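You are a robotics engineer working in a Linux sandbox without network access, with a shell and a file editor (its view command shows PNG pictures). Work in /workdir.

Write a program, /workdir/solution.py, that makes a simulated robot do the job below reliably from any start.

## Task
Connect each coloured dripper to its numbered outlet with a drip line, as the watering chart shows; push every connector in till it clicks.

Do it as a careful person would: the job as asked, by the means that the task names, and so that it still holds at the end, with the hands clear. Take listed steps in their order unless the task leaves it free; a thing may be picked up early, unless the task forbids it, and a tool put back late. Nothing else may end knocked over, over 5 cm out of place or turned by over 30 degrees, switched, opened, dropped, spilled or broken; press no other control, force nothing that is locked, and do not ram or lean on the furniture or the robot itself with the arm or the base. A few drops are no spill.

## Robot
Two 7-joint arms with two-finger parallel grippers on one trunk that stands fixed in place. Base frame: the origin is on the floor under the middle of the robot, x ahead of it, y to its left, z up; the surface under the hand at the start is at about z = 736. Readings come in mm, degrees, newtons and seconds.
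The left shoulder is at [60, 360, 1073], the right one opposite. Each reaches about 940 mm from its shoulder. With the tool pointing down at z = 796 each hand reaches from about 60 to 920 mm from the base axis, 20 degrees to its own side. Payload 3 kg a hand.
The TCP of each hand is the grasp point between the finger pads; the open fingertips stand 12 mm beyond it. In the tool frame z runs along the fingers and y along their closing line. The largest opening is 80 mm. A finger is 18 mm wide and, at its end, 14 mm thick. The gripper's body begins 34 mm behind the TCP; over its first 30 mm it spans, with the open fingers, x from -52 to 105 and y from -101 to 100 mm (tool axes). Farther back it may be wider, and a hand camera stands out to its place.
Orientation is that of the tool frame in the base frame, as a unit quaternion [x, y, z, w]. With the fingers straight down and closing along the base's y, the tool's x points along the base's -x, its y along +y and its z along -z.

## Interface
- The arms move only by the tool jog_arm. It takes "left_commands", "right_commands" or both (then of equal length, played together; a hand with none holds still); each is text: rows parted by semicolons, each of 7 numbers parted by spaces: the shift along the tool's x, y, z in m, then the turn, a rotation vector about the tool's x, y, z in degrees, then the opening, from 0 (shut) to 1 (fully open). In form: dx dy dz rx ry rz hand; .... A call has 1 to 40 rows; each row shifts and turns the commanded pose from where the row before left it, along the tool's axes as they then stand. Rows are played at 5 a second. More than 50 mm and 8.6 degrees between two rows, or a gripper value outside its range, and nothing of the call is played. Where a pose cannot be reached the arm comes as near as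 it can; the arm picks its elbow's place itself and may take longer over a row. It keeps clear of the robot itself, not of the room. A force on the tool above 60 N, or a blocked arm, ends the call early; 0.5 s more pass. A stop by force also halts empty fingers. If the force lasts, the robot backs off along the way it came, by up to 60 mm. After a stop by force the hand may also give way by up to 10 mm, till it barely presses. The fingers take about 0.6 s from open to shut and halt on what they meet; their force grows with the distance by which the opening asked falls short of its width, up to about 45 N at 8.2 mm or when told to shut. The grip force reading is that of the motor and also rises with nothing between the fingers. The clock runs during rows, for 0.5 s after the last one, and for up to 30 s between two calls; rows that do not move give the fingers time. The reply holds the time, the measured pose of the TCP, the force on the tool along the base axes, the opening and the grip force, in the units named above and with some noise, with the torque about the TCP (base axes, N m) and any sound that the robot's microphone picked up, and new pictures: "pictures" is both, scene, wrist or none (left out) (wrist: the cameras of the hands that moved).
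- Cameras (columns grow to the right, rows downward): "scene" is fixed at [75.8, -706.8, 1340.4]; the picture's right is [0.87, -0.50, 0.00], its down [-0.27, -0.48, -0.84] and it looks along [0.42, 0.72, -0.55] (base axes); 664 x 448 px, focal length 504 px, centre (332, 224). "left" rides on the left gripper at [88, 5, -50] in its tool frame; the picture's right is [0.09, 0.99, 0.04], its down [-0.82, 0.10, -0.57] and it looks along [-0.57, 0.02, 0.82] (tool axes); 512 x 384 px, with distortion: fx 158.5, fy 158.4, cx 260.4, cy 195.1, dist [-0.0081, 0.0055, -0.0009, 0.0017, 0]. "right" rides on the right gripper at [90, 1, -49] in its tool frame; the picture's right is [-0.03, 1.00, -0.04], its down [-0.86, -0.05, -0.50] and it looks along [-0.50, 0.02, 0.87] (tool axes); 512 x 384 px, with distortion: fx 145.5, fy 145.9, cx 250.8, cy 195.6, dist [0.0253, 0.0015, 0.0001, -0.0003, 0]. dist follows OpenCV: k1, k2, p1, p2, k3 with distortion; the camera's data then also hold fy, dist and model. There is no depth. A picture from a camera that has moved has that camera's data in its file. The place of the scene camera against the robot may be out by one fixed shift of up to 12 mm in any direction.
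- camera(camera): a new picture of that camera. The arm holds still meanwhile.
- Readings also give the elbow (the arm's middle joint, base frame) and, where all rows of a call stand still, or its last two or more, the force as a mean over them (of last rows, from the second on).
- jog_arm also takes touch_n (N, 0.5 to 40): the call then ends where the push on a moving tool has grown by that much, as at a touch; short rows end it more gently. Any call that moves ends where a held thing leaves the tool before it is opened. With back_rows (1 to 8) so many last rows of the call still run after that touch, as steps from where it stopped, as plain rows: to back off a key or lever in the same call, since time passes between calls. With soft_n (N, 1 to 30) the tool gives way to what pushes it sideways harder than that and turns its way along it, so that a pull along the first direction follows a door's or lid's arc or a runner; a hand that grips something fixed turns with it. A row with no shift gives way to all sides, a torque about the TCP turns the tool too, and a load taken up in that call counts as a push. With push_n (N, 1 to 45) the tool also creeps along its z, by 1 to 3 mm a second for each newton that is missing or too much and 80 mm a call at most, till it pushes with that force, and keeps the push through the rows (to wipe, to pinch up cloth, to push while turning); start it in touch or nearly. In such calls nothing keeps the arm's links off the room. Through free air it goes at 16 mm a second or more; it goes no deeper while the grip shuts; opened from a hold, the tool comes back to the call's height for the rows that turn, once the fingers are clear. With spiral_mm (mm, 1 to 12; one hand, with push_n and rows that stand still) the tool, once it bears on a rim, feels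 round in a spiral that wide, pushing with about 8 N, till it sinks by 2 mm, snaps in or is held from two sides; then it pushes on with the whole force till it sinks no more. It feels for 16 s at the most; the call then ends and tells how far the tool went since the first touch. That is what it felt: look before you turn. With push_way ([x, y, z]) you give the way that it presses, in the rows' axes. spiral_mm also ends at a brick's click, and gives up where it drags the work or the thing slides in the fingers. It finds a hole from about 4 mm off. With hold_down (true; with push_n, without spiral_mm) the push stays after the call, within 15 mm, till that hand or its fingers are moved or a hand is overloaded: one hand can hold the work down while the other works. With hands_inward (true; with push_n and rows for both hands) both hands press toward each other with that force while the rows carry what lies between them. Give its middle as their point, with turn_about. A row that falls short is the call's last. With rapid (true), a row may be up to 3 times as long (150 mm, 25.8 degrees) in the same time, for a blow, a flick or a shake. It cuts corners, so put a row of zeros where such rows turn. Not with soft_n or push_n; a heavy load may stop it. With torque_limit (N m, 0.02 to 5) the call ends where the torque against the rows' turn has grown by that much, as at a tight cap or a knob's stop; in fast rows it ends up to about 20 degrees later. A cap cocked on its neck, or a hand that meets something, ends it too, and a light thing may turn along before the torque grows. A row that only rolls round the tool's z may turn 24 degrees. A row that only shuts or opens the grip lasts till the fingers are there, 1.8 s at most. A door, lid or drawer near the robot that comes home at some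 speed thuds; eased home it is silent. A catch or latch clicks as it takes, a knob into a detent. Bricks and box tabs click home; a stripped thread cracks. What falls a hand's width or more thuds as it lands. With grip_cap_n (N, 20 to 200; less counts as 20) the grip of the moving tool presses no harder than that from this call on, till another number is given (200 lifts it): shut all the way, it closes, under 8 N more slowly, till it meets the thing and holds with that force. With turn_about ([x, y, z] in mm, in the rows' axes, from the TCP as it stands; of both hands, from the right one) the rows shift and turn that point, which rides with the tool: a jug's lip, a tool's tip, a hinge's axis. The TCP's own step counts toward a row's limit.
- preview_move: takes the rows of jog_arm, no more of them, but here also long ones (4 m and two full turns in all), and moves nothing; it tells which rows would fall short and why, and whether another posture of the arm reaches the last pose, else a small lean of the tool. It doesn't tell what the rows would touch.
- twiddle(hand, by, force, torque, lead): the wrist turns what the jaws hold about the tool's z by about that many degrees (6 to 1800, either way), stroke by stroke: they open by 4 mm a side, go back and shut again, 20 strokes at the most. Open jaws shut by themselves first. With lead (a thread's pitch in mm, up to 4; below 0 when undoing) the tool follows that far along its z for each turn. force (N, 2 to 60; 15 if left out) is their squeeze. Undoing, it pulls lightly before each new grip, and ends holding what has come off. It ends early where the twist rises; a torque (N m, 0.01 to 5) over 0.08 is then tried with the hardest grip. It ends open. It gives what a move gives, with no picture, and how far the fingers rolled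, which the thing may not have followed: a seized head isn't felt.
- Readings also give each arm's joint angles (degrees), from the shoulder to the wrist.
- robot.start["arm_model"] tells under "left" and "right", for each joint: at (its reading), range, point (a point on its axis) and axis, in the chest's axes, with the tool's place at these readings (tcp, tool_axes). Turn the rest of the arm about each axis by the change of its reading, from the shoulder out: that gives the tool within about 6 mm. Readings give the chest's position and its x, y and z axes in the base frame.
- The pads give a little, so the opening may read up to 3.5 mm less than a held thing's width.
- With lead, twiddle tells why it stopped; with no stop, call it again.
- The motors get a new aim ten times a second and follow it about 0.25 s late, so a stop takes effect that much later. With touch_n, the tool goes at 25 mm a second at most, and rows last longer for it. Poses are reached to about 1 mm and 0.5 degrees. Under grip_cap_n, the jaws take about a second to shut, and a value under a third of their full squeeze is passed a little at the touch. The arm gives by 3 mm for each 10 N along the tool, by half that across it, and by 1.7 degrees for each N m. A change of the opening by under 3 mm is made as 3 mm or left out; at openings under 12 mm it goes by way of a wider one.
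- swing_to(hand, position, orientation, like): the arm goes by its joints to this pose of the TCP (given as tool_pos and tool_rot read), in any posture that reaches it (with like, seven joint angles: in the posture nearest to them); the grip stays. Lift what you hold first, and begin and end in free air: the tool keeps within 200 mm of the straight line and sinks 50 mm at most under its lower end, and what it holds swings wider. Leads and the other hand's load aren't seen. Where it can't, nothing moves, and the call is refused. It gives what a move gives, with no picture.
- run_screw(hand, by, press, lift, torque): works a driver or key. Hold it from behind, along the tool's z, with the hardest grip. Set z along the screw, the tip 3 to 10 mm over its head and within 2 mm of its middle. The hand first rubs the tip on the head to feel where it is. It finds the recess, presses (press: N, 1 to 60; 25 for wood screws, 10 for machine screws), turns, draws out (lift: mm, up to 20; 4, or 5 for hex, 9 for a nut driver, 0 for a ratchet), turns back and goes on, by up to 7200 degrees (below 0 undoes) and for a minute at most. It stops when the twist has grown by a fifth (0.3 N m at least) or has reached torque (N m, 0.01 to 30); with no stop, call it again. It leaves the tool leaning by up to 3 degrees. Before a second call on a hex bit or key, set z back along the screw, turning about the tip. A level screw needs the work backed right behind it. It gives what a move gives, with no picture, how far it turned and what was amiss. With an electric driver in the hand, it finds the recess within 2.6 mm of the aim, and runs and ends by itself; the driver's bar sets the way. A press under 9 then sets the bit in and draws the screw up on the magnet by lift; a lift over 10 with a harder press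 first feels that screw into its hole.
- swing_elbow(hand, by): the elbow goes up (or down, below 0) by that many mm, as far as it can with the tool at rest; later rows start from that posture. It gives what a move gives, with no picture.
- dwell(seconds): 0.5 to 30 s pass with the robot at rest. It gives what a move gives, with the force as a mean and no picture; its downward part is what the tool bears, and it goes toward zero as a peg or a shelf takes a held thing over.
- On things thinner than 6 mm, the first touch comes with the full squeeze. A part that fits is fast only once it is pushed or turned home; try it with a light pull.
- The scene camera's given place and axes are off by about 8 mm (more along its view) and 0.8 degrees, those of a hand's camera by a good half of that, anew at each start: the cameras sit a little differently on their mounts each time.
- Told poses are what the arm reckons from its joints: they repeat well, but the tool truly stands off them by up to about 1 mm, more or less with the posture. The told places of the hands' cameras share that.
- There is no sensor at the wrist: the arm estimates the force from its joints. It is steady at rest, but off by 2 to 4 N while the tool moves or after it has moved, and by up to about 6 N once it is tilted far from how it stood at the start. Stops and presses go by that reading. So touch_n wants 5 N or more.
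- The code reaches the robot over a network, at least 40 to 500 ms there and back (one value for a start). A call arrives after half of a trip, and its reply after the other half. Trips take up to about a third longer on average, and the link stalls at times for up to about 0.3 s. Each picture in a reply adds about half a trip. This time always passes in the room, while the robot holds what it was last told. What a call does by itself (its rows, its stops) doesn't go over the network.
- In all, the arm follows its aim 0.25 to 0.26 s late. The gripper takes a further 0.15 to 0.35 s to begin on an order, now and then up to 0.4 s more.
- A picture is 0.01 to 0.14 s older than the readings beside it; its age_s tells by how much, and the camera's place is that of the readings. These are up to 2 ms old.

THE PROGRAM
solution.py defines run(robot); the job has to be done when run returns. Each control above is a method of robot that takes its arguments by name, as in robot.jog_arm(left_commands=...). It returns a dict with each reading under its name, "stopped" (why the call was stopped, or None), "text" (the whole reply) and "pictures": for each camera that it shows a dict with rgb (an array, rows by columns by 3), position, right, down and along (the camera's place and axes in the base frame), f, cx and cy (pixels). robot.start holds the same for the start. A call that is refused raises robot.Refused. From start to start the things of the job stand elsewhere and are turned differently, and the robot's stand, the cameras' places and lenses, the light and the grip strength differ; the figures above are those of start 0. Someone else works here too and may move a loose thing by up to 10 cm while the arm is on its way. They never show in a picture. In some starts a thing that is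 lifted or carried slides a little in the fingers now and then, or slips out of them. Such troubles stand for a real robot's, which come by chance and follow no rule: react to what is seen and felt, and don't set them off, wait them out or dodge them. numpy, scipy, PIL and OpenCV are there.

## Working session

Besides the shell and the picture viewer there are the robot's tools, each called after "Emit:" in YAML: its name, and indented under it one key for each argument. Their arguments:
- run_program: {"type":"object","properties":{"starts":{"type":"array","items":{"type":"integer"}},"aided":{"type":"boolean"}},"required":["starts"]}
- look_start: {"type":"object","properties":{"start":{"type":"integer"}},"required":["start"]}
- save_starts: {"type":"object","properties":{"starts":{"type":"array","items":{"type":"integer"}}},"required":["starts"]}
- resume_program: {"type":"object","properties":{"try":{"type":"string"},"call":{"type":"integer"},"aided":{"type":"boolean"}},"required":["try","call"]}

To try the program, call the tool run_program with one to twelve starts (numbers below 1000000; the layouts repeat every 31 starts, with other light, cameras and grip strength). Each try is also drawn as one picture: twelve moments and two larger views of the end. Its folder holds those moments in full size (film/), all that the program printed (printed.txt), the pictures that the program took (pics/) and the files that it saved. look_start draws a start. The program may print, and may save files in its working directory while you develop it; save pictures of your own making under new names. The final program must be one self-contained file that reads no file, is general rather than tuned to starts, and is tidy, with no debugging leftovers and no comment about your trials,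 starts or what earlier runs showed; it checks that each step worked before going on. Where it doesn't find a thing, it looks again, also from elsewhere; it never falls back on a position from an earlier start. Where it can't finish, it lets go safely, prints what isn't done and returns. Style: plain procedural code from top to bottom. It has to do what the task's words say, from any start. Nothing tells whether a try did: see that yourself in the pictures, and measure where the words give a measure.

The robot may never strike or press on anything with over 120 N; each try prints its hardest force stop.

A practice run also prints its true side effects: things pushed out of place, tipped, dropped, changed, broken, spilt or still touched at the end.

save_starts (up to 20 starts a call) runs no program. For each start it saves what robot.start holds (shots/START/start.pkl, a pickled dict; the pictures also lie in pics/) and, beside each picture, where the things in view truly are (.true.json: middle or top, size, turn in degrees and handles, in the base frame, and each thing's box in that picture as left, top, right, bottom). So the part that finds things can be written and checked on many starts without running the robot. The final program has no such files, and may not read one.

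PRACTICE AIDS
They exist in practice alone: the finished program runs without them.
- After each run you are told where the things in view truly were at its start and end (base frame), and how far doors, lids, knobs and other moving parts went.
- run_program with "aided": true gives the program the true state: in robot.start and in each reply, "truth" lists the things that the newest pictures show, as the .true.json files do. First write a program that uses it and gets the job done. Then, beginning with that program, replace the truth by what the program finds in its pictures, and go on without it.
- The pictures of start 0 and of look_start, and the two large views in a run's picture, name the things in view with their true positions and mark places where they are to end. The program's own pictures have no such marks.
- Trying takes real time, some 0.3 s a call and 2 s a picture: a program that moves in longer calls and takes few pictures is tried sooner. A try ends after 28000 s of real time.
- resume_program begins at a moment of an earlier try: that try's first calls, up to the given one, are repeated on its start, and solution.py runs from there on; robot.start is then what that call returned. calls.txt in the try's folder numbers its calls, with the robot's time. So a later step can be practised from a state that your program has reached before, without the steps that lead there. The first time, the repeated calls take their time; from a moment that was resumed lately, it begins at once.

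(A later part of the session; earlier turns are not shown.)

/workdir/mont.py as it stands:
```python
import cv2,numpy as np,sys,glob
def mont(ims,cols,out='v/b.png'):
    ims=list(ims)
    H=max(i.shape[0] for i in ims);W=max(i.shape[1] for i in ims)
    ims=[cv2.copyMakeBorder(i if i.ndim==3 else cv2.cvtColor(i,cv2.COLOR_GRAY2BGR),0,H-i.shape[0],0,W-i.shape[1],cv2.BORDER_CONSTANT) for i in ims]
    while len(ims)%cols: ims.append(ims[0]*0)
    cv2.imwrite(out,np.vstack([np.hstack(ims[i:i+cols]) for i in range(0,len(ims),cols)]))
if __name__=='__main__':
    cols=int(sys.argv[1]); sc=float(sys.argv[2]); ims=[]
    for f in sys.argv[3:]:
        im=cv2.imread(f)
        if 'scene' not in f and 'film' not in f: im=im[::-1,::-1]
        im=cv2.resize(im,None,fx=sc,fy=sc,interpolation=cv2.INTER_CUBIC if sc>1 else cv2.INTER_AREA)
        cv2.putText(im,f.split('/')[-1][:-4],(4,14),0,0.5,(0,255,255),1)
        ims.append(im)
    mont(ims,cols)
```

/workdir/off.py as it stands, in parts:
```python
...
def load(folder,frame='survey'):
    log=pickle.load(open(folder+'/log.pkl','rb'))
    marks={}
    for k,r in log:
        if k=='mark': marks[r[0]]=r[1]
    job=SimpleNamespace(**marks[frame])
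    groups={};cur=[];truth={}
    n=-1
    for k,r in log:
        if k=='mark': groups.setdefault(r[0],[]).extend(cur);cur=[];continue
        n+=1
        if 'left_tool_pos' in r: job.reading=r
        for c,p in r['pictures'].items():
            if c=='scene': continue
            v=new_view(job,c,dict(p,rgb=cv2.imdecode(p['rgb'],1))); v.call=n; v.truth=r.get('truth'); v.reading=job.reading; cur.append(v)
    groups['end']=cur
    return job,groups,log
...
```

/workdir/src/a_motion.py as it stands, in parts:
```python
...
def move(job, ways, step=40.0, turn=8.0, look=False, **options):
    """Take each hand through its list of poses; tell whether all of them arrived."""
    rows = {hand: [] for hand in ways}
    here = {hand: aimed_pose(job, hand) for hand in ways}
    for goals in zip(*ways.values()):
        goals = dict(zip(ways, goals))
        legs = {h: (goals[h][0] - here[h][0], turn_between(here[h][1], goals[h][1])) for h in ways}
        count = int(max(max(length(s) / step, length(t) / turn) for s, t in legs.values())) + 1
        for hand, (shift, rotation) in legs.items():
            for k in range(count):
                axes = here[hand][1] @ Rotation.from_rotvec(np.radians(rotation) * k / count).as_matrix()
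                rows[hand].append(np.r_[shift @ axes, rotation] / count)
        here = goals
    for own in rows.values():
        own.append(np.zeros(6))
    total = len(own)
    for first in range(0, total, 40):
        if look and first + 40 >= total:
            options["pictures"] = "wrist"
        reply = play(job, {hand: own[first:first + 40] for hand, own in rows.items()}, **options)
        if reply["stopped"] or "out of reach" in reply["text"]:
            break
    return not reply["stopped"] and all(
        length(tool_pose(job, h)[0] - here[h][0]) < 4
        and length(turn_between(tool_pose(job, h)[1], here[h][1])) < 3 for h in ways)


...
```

```bash
cd /workdir; wc -l runs/012_*/trace.txt; head -75 runs/012_start0/trace.txt | cut -c1-260
```

```text
  128 runs/012_start0/trace.txt
   96 runs/012_start20/trace.txt
  130 runs/012_start5/trace.txt
  354 total
#8 t18.0 mount left [ 3.9 -4.4  2.2 -0.4 -0.   0.2 -3.6] 3380 0.20
#8 t18.0 mount right [-0.2 -0.7  9.2  0.2 -0.  -0.  -3.2] 3500 0.25
#13 t30.2 ports [601.3 -36.6 736.6] ([  0.  384.9  39.5] [ -0.  285.2  39.4] [ -0.  185.   39.6] [-0.  80.  39.4] [ 0.  40.2 39.4] [ 0.   0.  39.3] [ -0.  -39.9  39.3] [ -0.  -80.   39.4] [  -0.  -185.    39.4] [  -0.  -285.    39.5])
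#16 t36.7 chart {-1: np.float64(0.07003206229971175), 4: np.float64(0.2821959803114663)} (0 1 2 3) [-20.8  -0.2 -36.7]
#24 t50.6 ===== red
#28 t59.5 survey right ([-203 -183    7  -87   89] [-124 -381    8  -81   89] [ -66 -298    8  -86   87] [-104 -211    8  -83   88] [-198 -308    7 -113   87])
#31 t68.5 grasp right [-103.9 -211.8    7.9  -84.    -3.7   91.1] moved [-0.  -0.2  0. ] depth 10.30 pitch 23
#34 t74.9   down [-0.7  0.1  0.2] [-1.5 -2.3 -0.6] (62.80 34.50 -37.90 140.40 7.60 19.20 105.00)
#35 t76.4   shut 14.40 44.70
#43 t107.4 survey left ([-202 -183    8  -89   89] [-128 -151    8   74   90] [ -65 -299    8  -85   89] [-197 -309    8 -112   89])
#46 t115.1 grasp left [-128.5 -151.3    7.5   74.    -2.5   91. ] moved [-0.1  0.1 -0.2] depth 10.30 pitch 15
#49 t121.5   down [-0.3  1.2 -0.1] [-1.  -0.8  0.1] (81.50 61.60 -34.40 81.00 25.80 55.10 117.90)
#50 t123.0   shut 14.90 44.80
#55 t138.7    .. (take_left_end tug) (stopped in row 22 (left hand): the force on the tool changed by as much as was asked; the commanded )
#55 t138.7 tug left True 493.03 ([ 0.6 -2.7 -1.8] [-2.1  1.2 -0.8])
#60 t167.5 in hand left [0.2 0.4 2.2] -0.30 2.78 0.88 14.60 (TRUE [-0.3 -0.1 -0. ])
#63 t180.6    .. (plug_in push_home) (the left tool went since the first touch: [7.9, -1.4, 1.7] stopped in row 10 (left hand): it sank and bears again, or is held from two sides; the commanded pos)
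#64 t182.6    .. (plug_in push_home) (stopped in row 7 (left hand): the force on the tool changed by as much as was asked; the commanded p)
#64 t182.6 pushed [-13.8 384.5  40.3] [-2.3  1.2  0.5] clicks 0 pulled [ 0.   0.1 -0.1] [ 0.2  0.1 -0.7] stopped in row 7 (left hand): the force on the tool changed by as much as was asked; the commanded pose now lies on the row's line, as far along as the too
#65 t183.9    .. (plug_in carry) (stopped in row 1 (left hand): the force on the tool changed by as much as was asked; the commanded p)
#65 t183.9   carry halted ([ 1.4 -0.4 -1.9])
#66 t185.3    .. (plug_in carry) (stopped in row 1 (left hand): the force on the tool changed by as much as was asked; the commanded p)
#66 t185.3   carry halted ([ 2.  -1.4 -2.3])
#67 t186.6    .. (plug_in carry) (stopped in row 2 (left hand): the force on the tool changed by as much as was asked; the commanded p)
#67 t186.6   carry halted ([ 1.  -2.  -1.7])
#68 t187.9    .. (plug_in carry) (stopped in row 2 (left hand): the force on the tool changed by as much as was asked; the commanded p)
#68 t187.9   carry halted ([ 2.6 -2.1 -2.5])
#68 t187.9 MISHAP red a hand could not get to its place
#69 t189.1    .. (connect lay_down) (stopped in row 1 (left hand): the force on the tool changed by as much as was asked; the commanded p)
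#70 t190.2    .. (connect lay_down) (stopped in row 2 (left hand): the force on the tool changed by as much as was asked; the commanded p)
#76 t202.3    .. (take_left_end carry) (heard: thud, thud, thud stopped in row 7 (right hand): the force on the tool changed by as much as was asked; the commanded )
#76 t202.3   carry halted ([-0.4  8.5 -0.8])
#77 t203.9    .. (take_left_end carry) (stopped in row 2 (right hand): the force on the tool changed by as much as was asked; the commanded )
#77 t203.9   carry halted ([ 0.9 12.8 -1.8])
#78 t205.0 MISHAP red a line is caught
#79 t206.8    .. (take_left_end carry) (stopped in row 2 (right hand): the force on the tool changed by as much as was asked; the commanded )
#79 t206.8   carry halted ([ 1.   7.5 -2.2])
#80 t208.4    .. (take_left_end carry) (stopped in row 2 (right hand): the force on the tool changed by as much as was asked; the commanded )
#80 t208.4   carry halted ([ 2.2 12.3 -3.6])
#81 t209.5 MISHAP red a line is caught
#82 t211.2    .. (take_left_end carry) (stopped in row 2 (right hand): the force on the tool changed by as much as was asked; the commanded )
#82 t211.2   carry halted ([ 0.3  8.5 -1.6])
#83 t213.1    .. (take_left_end carry) (stopped in row 2 (right hand): the force on the tool changed by as much as was asked; the commanded )
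#83 t213.1   carry halted ([ 1.5 17.7 -1.5])
#84 t214.1 MISHAP red a line is caught
#84 t214.1 ===== yellow
#85 t215.9    .. (take_left_end carry) (stopped in row 2 (right hand): the force on the tool changed by as much as was asked; the commanded )
#85 t215.9   carry halted ([ 0.9  7.2 -1. ])
#86 t217.5    .. (take_left_end carry) (stopped in row 2 (right hand): the force on the tool changed by as much as was asked; the commanded )
#86 t217.5   carry halted ([ 1.1 12.6 -1.6])
#87 t218.6 MISHAP yellow a line is caught
#88 t220.3    .. (take_left_end carry) (stopped in row 2 (right hand): the force on the tool changed by as much as was asked; the commanded )
#88 t220.3   carry halted ([-0.1  5.6  0. ])
#89 t221.8    .. (take_left_end carry) (stopped in row 2 (right hand): the force on the tool changed by as much as was asked; the commanded )
#89 t221.8   carry halted ([-1.1 10.5 -0.9])
#90 t222.9 MISHAP yellow a line is caught
#91 t224.7    .. (take_left_end carry) (stopped in row 2 (right hand): the force on the tool changed by as much as was asked; the commanded )
#91 t224.7   carry halted ([ 1.   8.9 -0.4])
#92 t226.3    .. (take_left_end carry) (stopped in row 2 (right hand): the force on the tool changed by as much as was asked; the commanded )
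#92 t226.3   carry halted ([ 1.4 11.8  0.2])
#93 t227.4 MISHAP yellow a line is caught
#94 t229.3    .. (take_left_end carry) (stopped in row 2 (right hand): the force on the tool changed by as much as was asked; the commanded )
#94 t229.3   carry halted ([-0.1  5.6 -1.9])
#95 t230.9    .. (take_left_end carry) (stopped in row 2 (right hand): the force on the tool changed by as much as was asked; the commanded )
#95 t230.9   carry halted ([ 2.5 10.2 -1.1])
#96 t231.9 MISHAP yellow a line is caught
#96 t231.9 ===== blue
#97 t233.7    .. (take_left_end carry) (stopped in row 2 (right hand): the force on the tool changed by as much as was asked; the commanded )
#97 t233.7   carry halted ([ 0.5  8.9 -3.2])
#98 t235.4    .. (take_left_end carry) (stopped in row 2 (right hand): the force on the tool changed by as much as was asked; the commanded )
#98 t235.4   carry halted ([ 2.3 13.2 -1.4])
#99 t236.5 MISHAP blue a line is caught
#100 t238.2    .. (take_left_end carry) (stopped in row 2 (right hand): the force on the tool changed by as much as was asked; the commanded )
#100 t238.2   carry halted ([ 1.7  8.2 -0.4])
#101 t239.8    .. (take_left_end carry) (stopped in row 2 (right hand): the force on the tool changed by as much as was asked; the commanded )
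```

```bash
cd /workdir && cat > showlog.py <<'EOF'
# usage: showlog.py folder first last [scale]  -> wrist pictures between calls
import sys,pickle,cv2,numpy as np
from mont import mont
log=[r for k,r in pickle.load(open(sys.argv[1]+'/log.pkl','rb')) if k=='reply']
sel=[]
for a in sys.argv[2].split(','):
    a=a.split('-'); sel+=range(int(a[0]),int(a[-1])+1)
sc=float(sys.argv[3]) if len(sys.argv)>3 else 0.75
ims=[]
for n in sel:
    for c,p in log[n]['pictures'].items():
        im=cv2.imdecode(p['rgb'],1)[...,::-1]
        if c!='scene': im=im[::-1,::-1]
        im=cv2.resize(np.ascontiguousarray(im),None,fx=sc,fy=sc,interpolation=cv2.INTER_AREA if sc<1 else cv2.INTER_CUBIC)
        im=np.clip(im*(125/np.median(im)),0,255).astype(np.uint8)
        cv2.putText(im,f'{n} {c}',(4,14),0,0.5,(0,255,255),1); ims.append(im)
mont(ims,min(len(ims),int(1540/(512*sc))))
EOF
python3 showlog.py runs/012_start0 26,27,31,42-46,60,72-75; grep -n heard runs/012_start*/trace.txt | cut -c1-150 | head -20
```

```text
runs/012_start0/trace.txt:31:#76 t202.3    .. (take_left_end carry) (heard: thud, thud, thud stopped in row 7 (right hand): the force on the tool chan
runs/012_start20/trace.txt:77:#289 t784.4    .. (lay_down set_fingers) (heard: thud, thud)
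runs/012_start20/trace.txt:95:#355 t972.1    .. (park withdraw) (heard: thud)
runs/012_start5/trace.txt:128:#190 t435.8    .. (park withdraw) (heard: thud)
runs/012_start5/trace.txt:129:#191 t437.7    .. (park withdraw) (heard: thud, thud)
```

View /workdir/v/b.png

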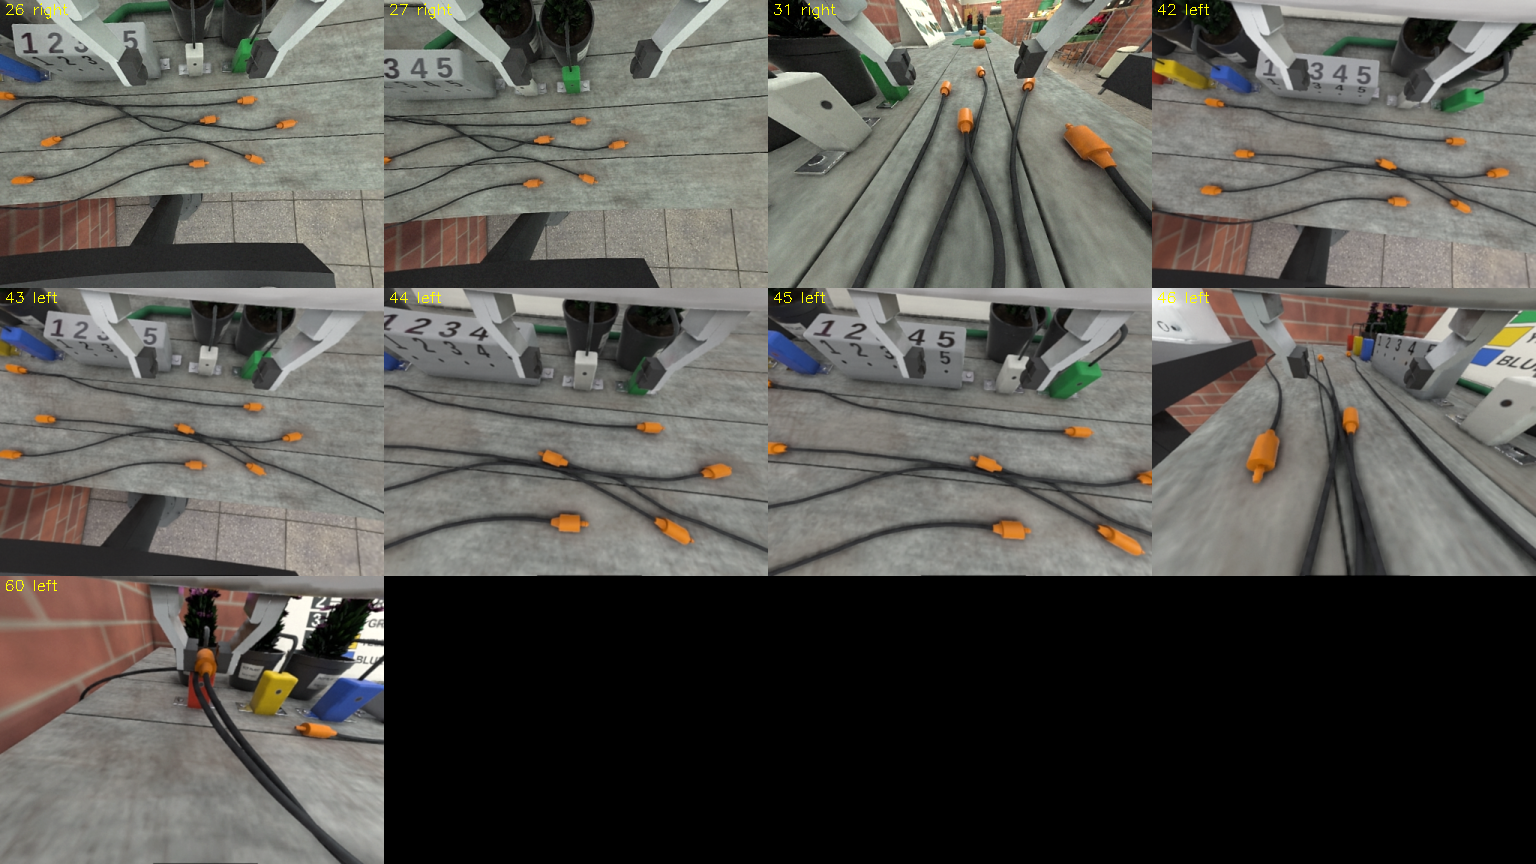

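View /workdir/runs/012_start0/film.png

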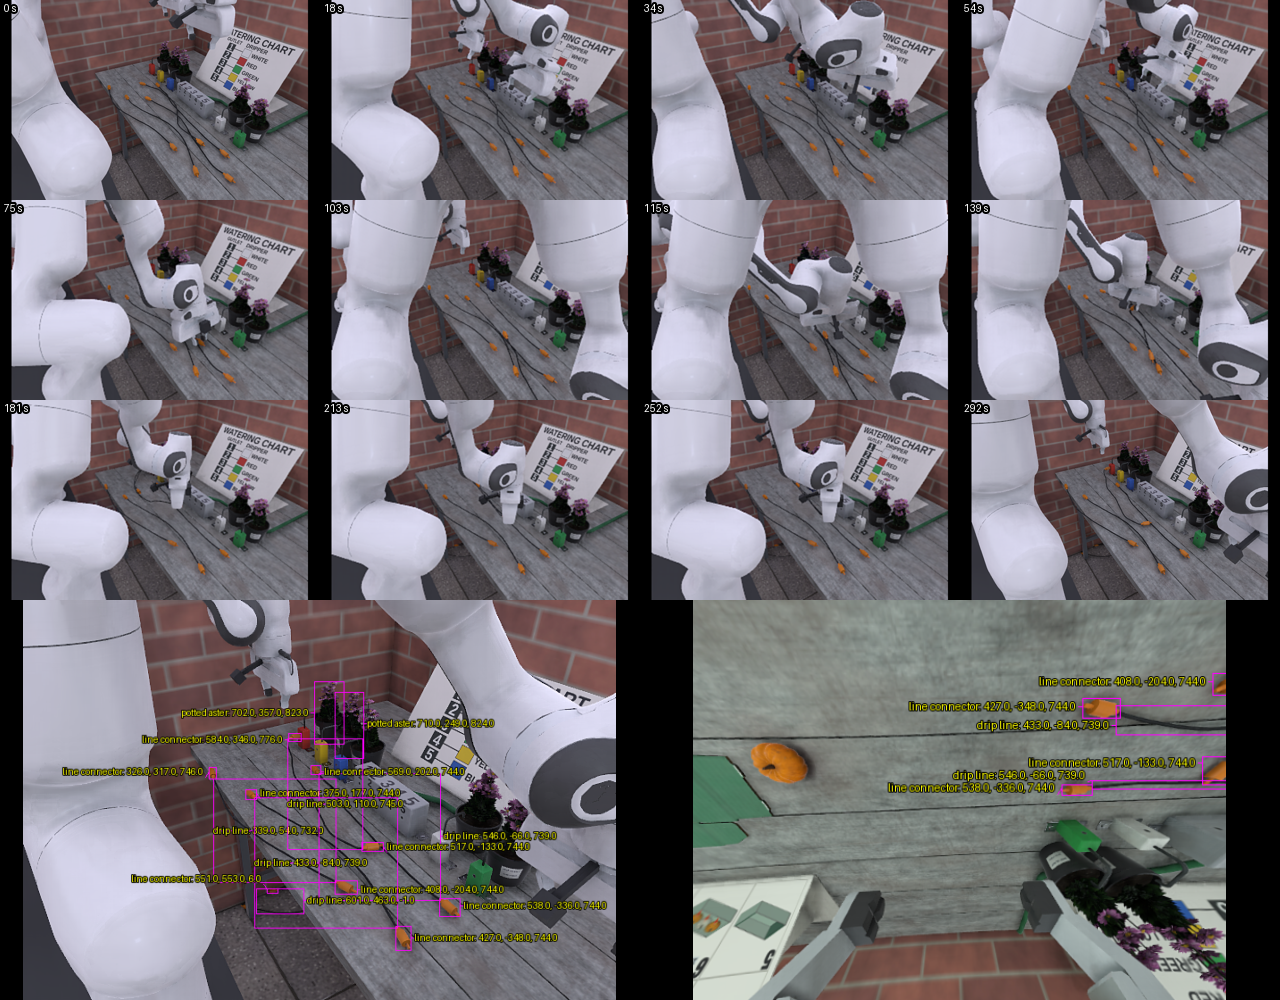

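```bash
cd /workdir && grep -v "the force on the tool changed" runs/012_start5/trace.txt | sed -n 5,42p | cut -c1-200; echo; grep -v "the force on the tool changed" runs/012_start20/trace.txt | sed -n 5,62p | cut -c1-210
```

```text
#24 t48.7 ===== red
#28 t56.9 survey right ([ -22 -178    7  -88   90] [ -38 -350    7 -104   90] [ -88  -69    8 -114   92] [ -82 -261    6 -103   90] [-162 -136    7  -74   91])
#28 t56.9 rake right [-88.5 -68.8   8.3] -114.22 at -54.39 -33.93 room 8.00
#31 t66.4   down 1.44 [ 0.9 -0.6  1.7]
#40 t82.3 survey right ([ -22 -178    7  -88   91] [-147  -73    8 -104   92] [ -36 -338    7  -94   90] [ -81 -255    6  -86   89] [-162 -136    7  -75   91])
#43 t93.8 grasp right [-147.3  -73.4    8.  -104.3   -8.1   92.1] moved [-0.1 -0.2  0.5] depth 10.30 pitch 15
#46 t101.0   down [-0.6 -0.1  0.9] [1.  0.1 1.8] (101.80 43.60 -53.40 139.60 62.10 36.00 102.70)
#47 t102.4   shut 14.80 28.20
#54 t138.1 survey left ([-110 -124    8   89   92] [-160 -135    8  -75   91] [-126 -278    8  -99   88])
#57 t146.2 grasp left [-110.8 -123.7    7.8   88.8   -2.3   90.1] moved [-0.6 -0.1 -0.1] depth 10.30 pitch 15
#60 t152.9   down [ 0.  -0.5 -0. ] [ 0.9 -0.8  2.7] (99.00 69.20 -54.90 88.70 51.10 63.40 118.00)
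#61 t155.5   shut 15.10 28.30
#66 t171.8 tug left True 497.39 ([-0.2 -5.2  1.5] [1.4 3.9 1.4])
#69 t196.4   carry halted ([-0.8 -0.7 -0.5])
#70 t197.4   carry halted ([-0.6 -0.7 -0.4])
#71 t198.5   carry halted ([-0.7 -0.8 -0.5])
#72 t199.5   carry halted ([-0.7 -0.9 -0.5])
#72 t199.5 MISHAP red a hand could not get to its place
#83 t241.4 survey left ([-165 -159    8  -75   92] [-162 -115    8   62   89])
#86 t248.4 grasp left [-162.6 -114.3    8.1   62.3   -6.5   91.7] moved [-0.1  0.1  0.3] depth 10.30 pitch 15
#89 t255.2   down [ 2.1  3.2 -1.1] [0.2 0.5 1.1] (95.60 50.60 -37.80 106.80 34.10 40.40 99.90)
#89 t255.2 MISHAP red the fingers did not get down beside the connector
#97 t287.4 survey left ([-167 -161    8  -76   92] [-164 -115    8   62   90])
#100 t294.8 grasp left [-163.9 -114.5    8.1   62.3   -6.1   92.1] moved [-0.   0.1  0.4] depth 10.30 pitch 15
#103 t301.5   down [ 0.7  2.5 -1.3] [0.2 1.2 0.6] (95.20 50.10 -36.90 107.10 32.40 40.00 101.20)
#104 t302.9   shut 14.80 28.20
#109 t317.9 tug left True 496.61 ([-0.6 -4.8  1. ] [0.8 4.2 0. ])
#111 t338.9   carry halted ([-0.1 -1.6  0.5] [ 1.4 -0.6  0.7])
#112 t339.9   carry halted ([-0.  -1.6  0.3] [ 1.2 -0.9  0.7])
#113 t340.9   carry halted ([-0.  -1.6  0.3] [ 1.3 -0.8  0.8])
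#114 t342.0   carry halted ([-0.  -1.6  0.3] [ 1.3 -0.7  0.8])
#114 t342.0 MISHAP red a hand could not get to its place
#122 t366.9   carry halted ([0.2 0.9 0.7])
#123 t367.9   carry halted ([0.3 0.9 0.6])
#124 t368.9   carry halted ([0.2 1.1 0.6])
#125 t369.9   carry halted ([0.1 1.  0.5])
#125 t369.9 MISHAP red a hand could not get to its place
#125 t369.9 ===== yellow

#24 t57.0 ===== red
#28 t66.0 survey right ([ -97 -387    8  -95   88] [-26 -87   8 -93  90] [-218 -150    8  -65   90] [-111 -126    8 -119   89] [ -29 -307    8  -75   88])
#28 t66.0 rake right [-26.2 -87.    7.6] -93.47 at -24.66 -49.11 room -8.00
#31 t76.7   down 3.79 [0.7 0.6 3.8]
#40 t92.8 survey right ([ -95 -386    8  -95   89] [-218 -150    8  -66   90] [ -55  -93    8 -103   90] [-111 -129    8 -112   90] [ -27 -306    8  -73   89])
#40 t92.8 rake right [-54.8 -93.5   7.8] -103.25 at -28.45 -56.57 room 8.00
#43 t103.4   down 1.19 [0.4 0.2 0.4]
#52 t122.8 survey right ([-166 -131    8 -108   90] [-136  -98    8 -104   90] [ -91 -343    8  -77   88] [-218 -151    7  -65   90] [ -47 -282    7  -46   87])
#55 t133.9 grasp right [-135.8  -98.1    7.8 -104.5   -1.2   91. ] moved [-0.1 -0.1  0.1] depth 10.30 pitch 15
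#58 t141.0   down [-0.1  1.3  1.7] [-0.5 -1.2  3.3] (-72.40 -42.40 124.30 148.50 58.60 34.60 103.00)
#58 t141.0 MISHAP red the fingers did not get down beside the connector
#66 t159.3 survey right ([-168 -131    8 -112   90] [-137  -98    8 -105   91] [-218 -151    8  -65   90] [ -91 -343    8  -76   88] [ -51 -283    7  -44   87])
#66 t159.3 rake right [ -50.8 -282.5    7.4] -44.33 at -54.37 -252.41 room 8.00
#69 t169.1   down 2.02 [-0.2  0.   0.7]
#78 t189.4 survey right ([-168 -130    8 -112   90] [-137  -97    8 -105   90] [-219 -150    7  -65   90] [-114 -344    8  -76   82] [-117 -307    8  -68   60])
#80 t194.5   lost sight [-116.9 -306.9    7.7] ([-113.9 -344.4    7.7  -75.2   89.4])
#80 t194.5 MISHAP red a connector is no longer where it was seen
#88 t211.2 survey right ([-168 -130    8 -112   90] [-137  -97    8 -105   91] [-218 -150    8  -65   90] [-114 -344    8  -77   81] [-117 -307    8  -67   64])
#91 t222.3 grasp right [-168.2 -130.1    8.  -112.6   -5.3   91.6] moved [-0.1 -0.2  0.1] depth 10.30 pitch 15
#94 t229.7   down [0.1 1.1 1.8] [ 1.  -2.   5.1] (117.50 47.40 -61.60 155.00 77.30 40.30 96.20)
#94 t229.7 MISHAP red the fingers did not get down beside the connector
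#102 t248.6 survey right ([-168 -130    8 -112   90] [-137  -97    8 -105   90] [-218 -150    8  -66   90] [-114 -344    8  -77   82] [-116 -307    8  -68   63])
#105 t260.1 grasp right [-137.2  -97.2    7.6 -105.4   -1.2   91.3] moved [ 0.1 -0.1 -0.2] depth 10.30 pitch 15
#108 t267.1   down [-0.   1.6  2.1] [-0.9 -2.5  1. ] (106.60 41.10 -54.90 148.60 57.20 33.80 104.00)
#108 t267.1 MISHAP red the fingers did not get down beside the connector
#112 t276.9 ===== yellow
#116 t285.6 survey right ([-169 -130    8 -115   89] [-137  -97    8 -105   90] [-218 -151    8  -65   90] [-114 -344    8  -77   81] [-117 -307    8  -68   62])
#119 t296.6 grasp right [-137.3  -97.4    7.5 -105.    -1.    91.6] moved [ 0.  -0.1 -0.2] depth 10.30 pitch 15
#122 t303.7   down [0.  3.2 1.8] [ 2.3 -2.7  3.1] (106.50 41.10 -54.80 148.40 56.50 33.90 104.60)
#122 t303.7 MISHAP yellow the fingers did not get down beside the connector
#130 t322.2 survey right ([-169 -129    8 -114   90] [-137  -97    8 -105   90] [-218 -150    8  -65   90] [-114 -344    8  -77   81] [-117 -307    8  -68   63])
#133 t333.6 grasp right [-169.  -129.2    7.9 -113.6   -3.8   90.7] moved [-0.2 -0.  -0.1] depth 10.30 pitch 15
#136 t341.3   down [-0.5  3.3  2.2] [ 1.  -0.5  1.9] (117.20 46.90 -61.20 154.60 74.30 40.20 99.70)
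#136 t341.3 MISHAP yellow the fingers did not get down beside the connector
#144 t360.1 survey right ([-169 -129    8 -114   90] [-137  -97    8 -105   91] [-218 -150    7  -65   90] [-114 -344    8  -77   87])
#147 t371.1 MISHAP yellow a connector is out of reach
#155 t390.2 survey right ([-169 -130    8 -114   90] [-137  -97    8 -105   90] [-218 -150    8  -65   89] [-114 -344    8  -77   87])
#158 t399.6 MISHAP yellow a connector is out of reach
#162 t408.9 ===== blue
#166 t417.6 survey right ([-169 -130    8 -114   90] [-137  -97    8 -105   90] [-218 -150    8  -66   90] [-114 -344    8  -77   86])
#169 t428.6 MISHAP blue a connector is out of reach
#177 t447.3 survey right ([-169 -130    8 -114   89] [-218 -151    8  -66   88] [-137  -97    8 -105   90] [-114 -344    8  -77   85])
#180 t458.6 MISHAP blue a connector is out of reach
#188 t477.5 survey right ([-169 -130    8 -114   90] [-137  -97    8 -105   91] [-218 -150    8  -66   89] [-114 -344    8  -77   86])
#191 t488.3 MISHAP blue a connector is out of reach
#199 t507.0 survey right ([-169 -130    8 -114   89] [-137  -97    8 -105   90] [-218 -150    8  -66   89] [-114 -344    8  -77   87])
#202 t516.4 MISHAP blue a connector is out of reach
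#206 t525.8 ===== white
#210 t534.5 survey right ([-169 -130    8 -114   90] [-137  -97    8 -105   91] [-218 -150    8  -65   90] [-114 -344    8  -77   83] [-117 -307    8  -68   59])
#213 t545.4 MISHAP white a connector is out of reach
#221 t564.1 survey right ([-169 -130    8 -114   89] [-218 -150    8  -66   90] [-137  -97    8 -105   90] [-114 -344    8  -77   87])
#224 t575.4 MISHAP white a connector is out of reach
#232 t594.2 survey right ([-169 -130    8 -114   90] [-137  -97    8 -105   91] [-218 -150    8  -66   90] [-114 -344    8  -77   87])
#235 t605.7 grasp right [-137.2  -97.2    7.7 -105.3   -0.4   91.6] moved [-0.  -0.1  0. ] depth 10.30 pitch 15
#238 t613.0   down [-0.3  1.5  1.5] [-0.7 -0.8  5.3] (107.90 42.70 -55.80 148.20 57.40 35.20 104.50)
#238 t613.0 MISHAP white the fingers did not get down beside the connector
#246 t633.4 survey right ([-170 -129    8 -115   90] [-137  -97    8 -105   91] [-218 -150    8  -65   90] [-114 -344    8  -77   81] [-117 -307    8  -68   59])
#249 t642.9 grasp right [-218.2 -150.2    6.8  -64.9   -1.9   88.3] moved [ 0.2 -0.  -0.8] depth 7.50 pitch 15
```

```bash
cd /workdir && ls && cat build.sh && wc -l src/*.py && cat src/a_motion.py
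```

```text
build.sh
c0r.npy
exp
frames.pkl
kin.py
mont.py
off.py
pics
runs
shots
showlog.py
solution.py
src
start0
t1.py
t2.py
t3.py
t4.py
tr.py
v
vis.py
#!/bin/sh
cd /workdir && cat src/[a-y]_*.py src/zz_debug.py > solution.py && python3 -c "import solution" && (python3 -m pyflakes solution.py 2>/dev/null; true)
  136 src/a_motion.py
  181 src/b_camera.py
  206 src/c_station.py
  190 src/d_connectors.py
  530 src/e_handling.py
   21 src/z_collect.py
   39 src/zz_debug.py
 1303 total
"""Connect each coloured dripper to its outlet on the watering chart with a drip line.

Places are in mm in the bench frame: the origin lies on the bench top under the middle
outlet, x points into the ports, y runs along their row to the left, and z is up.
A pose is a pair (place, 3 x 3 matrix of the tool's axes).
"""
import itertools
from types import SimpleNamespace

import cv2
import numpy as np
from scipy.optimize import least_squares
from scipy.spatial.transform import Rotation

HANDS = ("left", "right")
SIDE = {"left": 1, "right": -1}
OTHER = {"left": "right", "right": "left"}
UP = np.array([0.0, 0.0, 1.0])
AHEAD = np.array([1.0, 0.0, 0.0])
WIDE = 80.0                     # largest opening of the fingers
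ROUGH_BENCH_HEIGHT = 740.0      # only a first guess: the cameras measure it
HUES = {"red": 0, "yellow": 51, "green": 135, "blue": 222}
COLOURS = (*HUES, "white")


class Stuck(Exception):
    """The job cannot go on."""


class Mishap(Exception):
    """A step did not work and has to be tried afresh."""


# ---------------------------------------------------------------- moving the hands

def unit(vector):
    return vector / np.linalg.norm(vector, axis=-1, keepdims=True)


def length(vector):
    return np.linalg.norm(vector, axis=-1)


def attitude(yaw=0.0, pitch=0.0, roll=0.0):
    """Tool axes: fingers down, camera on the near side; pitch swings the fingers ahead."""
    turn = Rotation.from_euler("ZXY", [yaw, roll, -pitch], degrees=True)
    return turn.as_matrix() @ np.diag([-1.0, 1.0, -1.0])


def at(x, y, z, yaw=0.0, pitch=0.0, roll=0.0):
    return np.array([x, y, z], float), attitude(yaw, pitch, roll)


def shifted(pose, shift):
    return pose[0] + shift, pose[1]


def read_pose(reading, hand):
    """Measured pose of a tool in the base frame."""
    return (np.array(reading[hand + "_tool_pos"], float),
            Rotation.from_quat(reading[hand + "_tool_rot"]).as_matrix())


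def to_bench(job, pose):
    return (pose[0] - job.origin) @ job.axes, job.axes.T @ pose[1]


def tool_pose(job, hand):
    return to_bench(job, read_pose(job.reading, hand))


def aimed_pose(job, hand):
    return to_bench(job, job.aim[hand])


def force(job, hand):
    return np.array(job.reading[hand + "_wrist_force"], float) @ job.axes


def turn_between(axes, other):
    return np.degrees(Rotation.from_matrix(axes.T @ other).as_rotvec())


def play(job, rows, **options):
    """Play rows (shift in mm, turn in degrees) for each hand and keep track of its aim."""
    commands = {}
    for hand, own in rows.items():
        numbers = [[*(row[:3] / 1000), *row[3:], job.opening[hand] / WIDE] for row in own]
        commands[hand + "_commands"] = "; ".join(" ".join(f"{v:.6f}" for v in n) for n in numbers)
    reply = job.reading = job.robot.jog_arm(**commands, **options)
    job.clicks += "snap" in str(reply.get("heard"))
    cut_short = reply["stopped"] or "out of reach" in reply["text"] or "push_n" in options
    for hand in HANDS:
        place, axes = job.aim[hand]
        for row in rows.get(hand, []):
            place = place + axes @ row[:3]
            axes = axes @ Rotation.from_rotvec(np.radians(row[3:])).as_matrix()
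        measured = read_pose(reply, hand)
        give = 3 + 0.5 * length(force(job, hand))
        astray = length(measured[0] - place) > 3 * give or length(turn_between(axes, measured[1])) > 4
        job.aim[hand] = measured if astray or (cut_short and hand in rows) else (place, axes)
    return reply


def move(job, ways, step=40.0, turn=8.0, look=False, **options):
    """Take each hand through its list of poses; tell whether all of them arrived."""
    rows = {hand: [] for hand in ways}
    here = {hand: aimed_pose(job, hand) for hand in ways}
    for goals in zip(*ways.values()):
        goals = dict(zip(ways, goals))
        legs = {h: (goals[h][0] - here[h][0], turn_between(here[h][1], goals[h][1])) for h in ways}
        count = int(max(max(length(s) / step, length(t) / turn) for s, t in legs.values())) + 1
        for hand, (shift, rotation) in legs.items():
            for k in range(count):
                axes = here[hand][1] @ Rotation.from_rotvec(np.radians(rotation) * k / count).as_matrix()
                rows[hand].append(np.r_[shift @ axes, rotation] / count)
        here = goals
    for own in rows.values():
        own.append(np.zeros(6))
    total = len(own)
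    for first in range(0, total, 40):
        if look and first + 40 >= total:
            options["pictures"] = "wrist"
        reply = play(job, {hand: own[first:first + 40] for hand, own in rows.items()}, **options)
        if reply["stopped"] or "out of reach" in reply["text"]:
            break
    return not reply["stopped"] and all(
        length(tool_pose(job, h)[0] - here[h][0]) < 4
        and length(turn_between(tool_pose(job, h)[1], here[h][1])) < 3 for h in ways)


def set_fingers(job, hand, opening, **options):
    job.opening[hand] = opening
    play(job, {hand: [np.zeros(6)] * 2}, **options)
```

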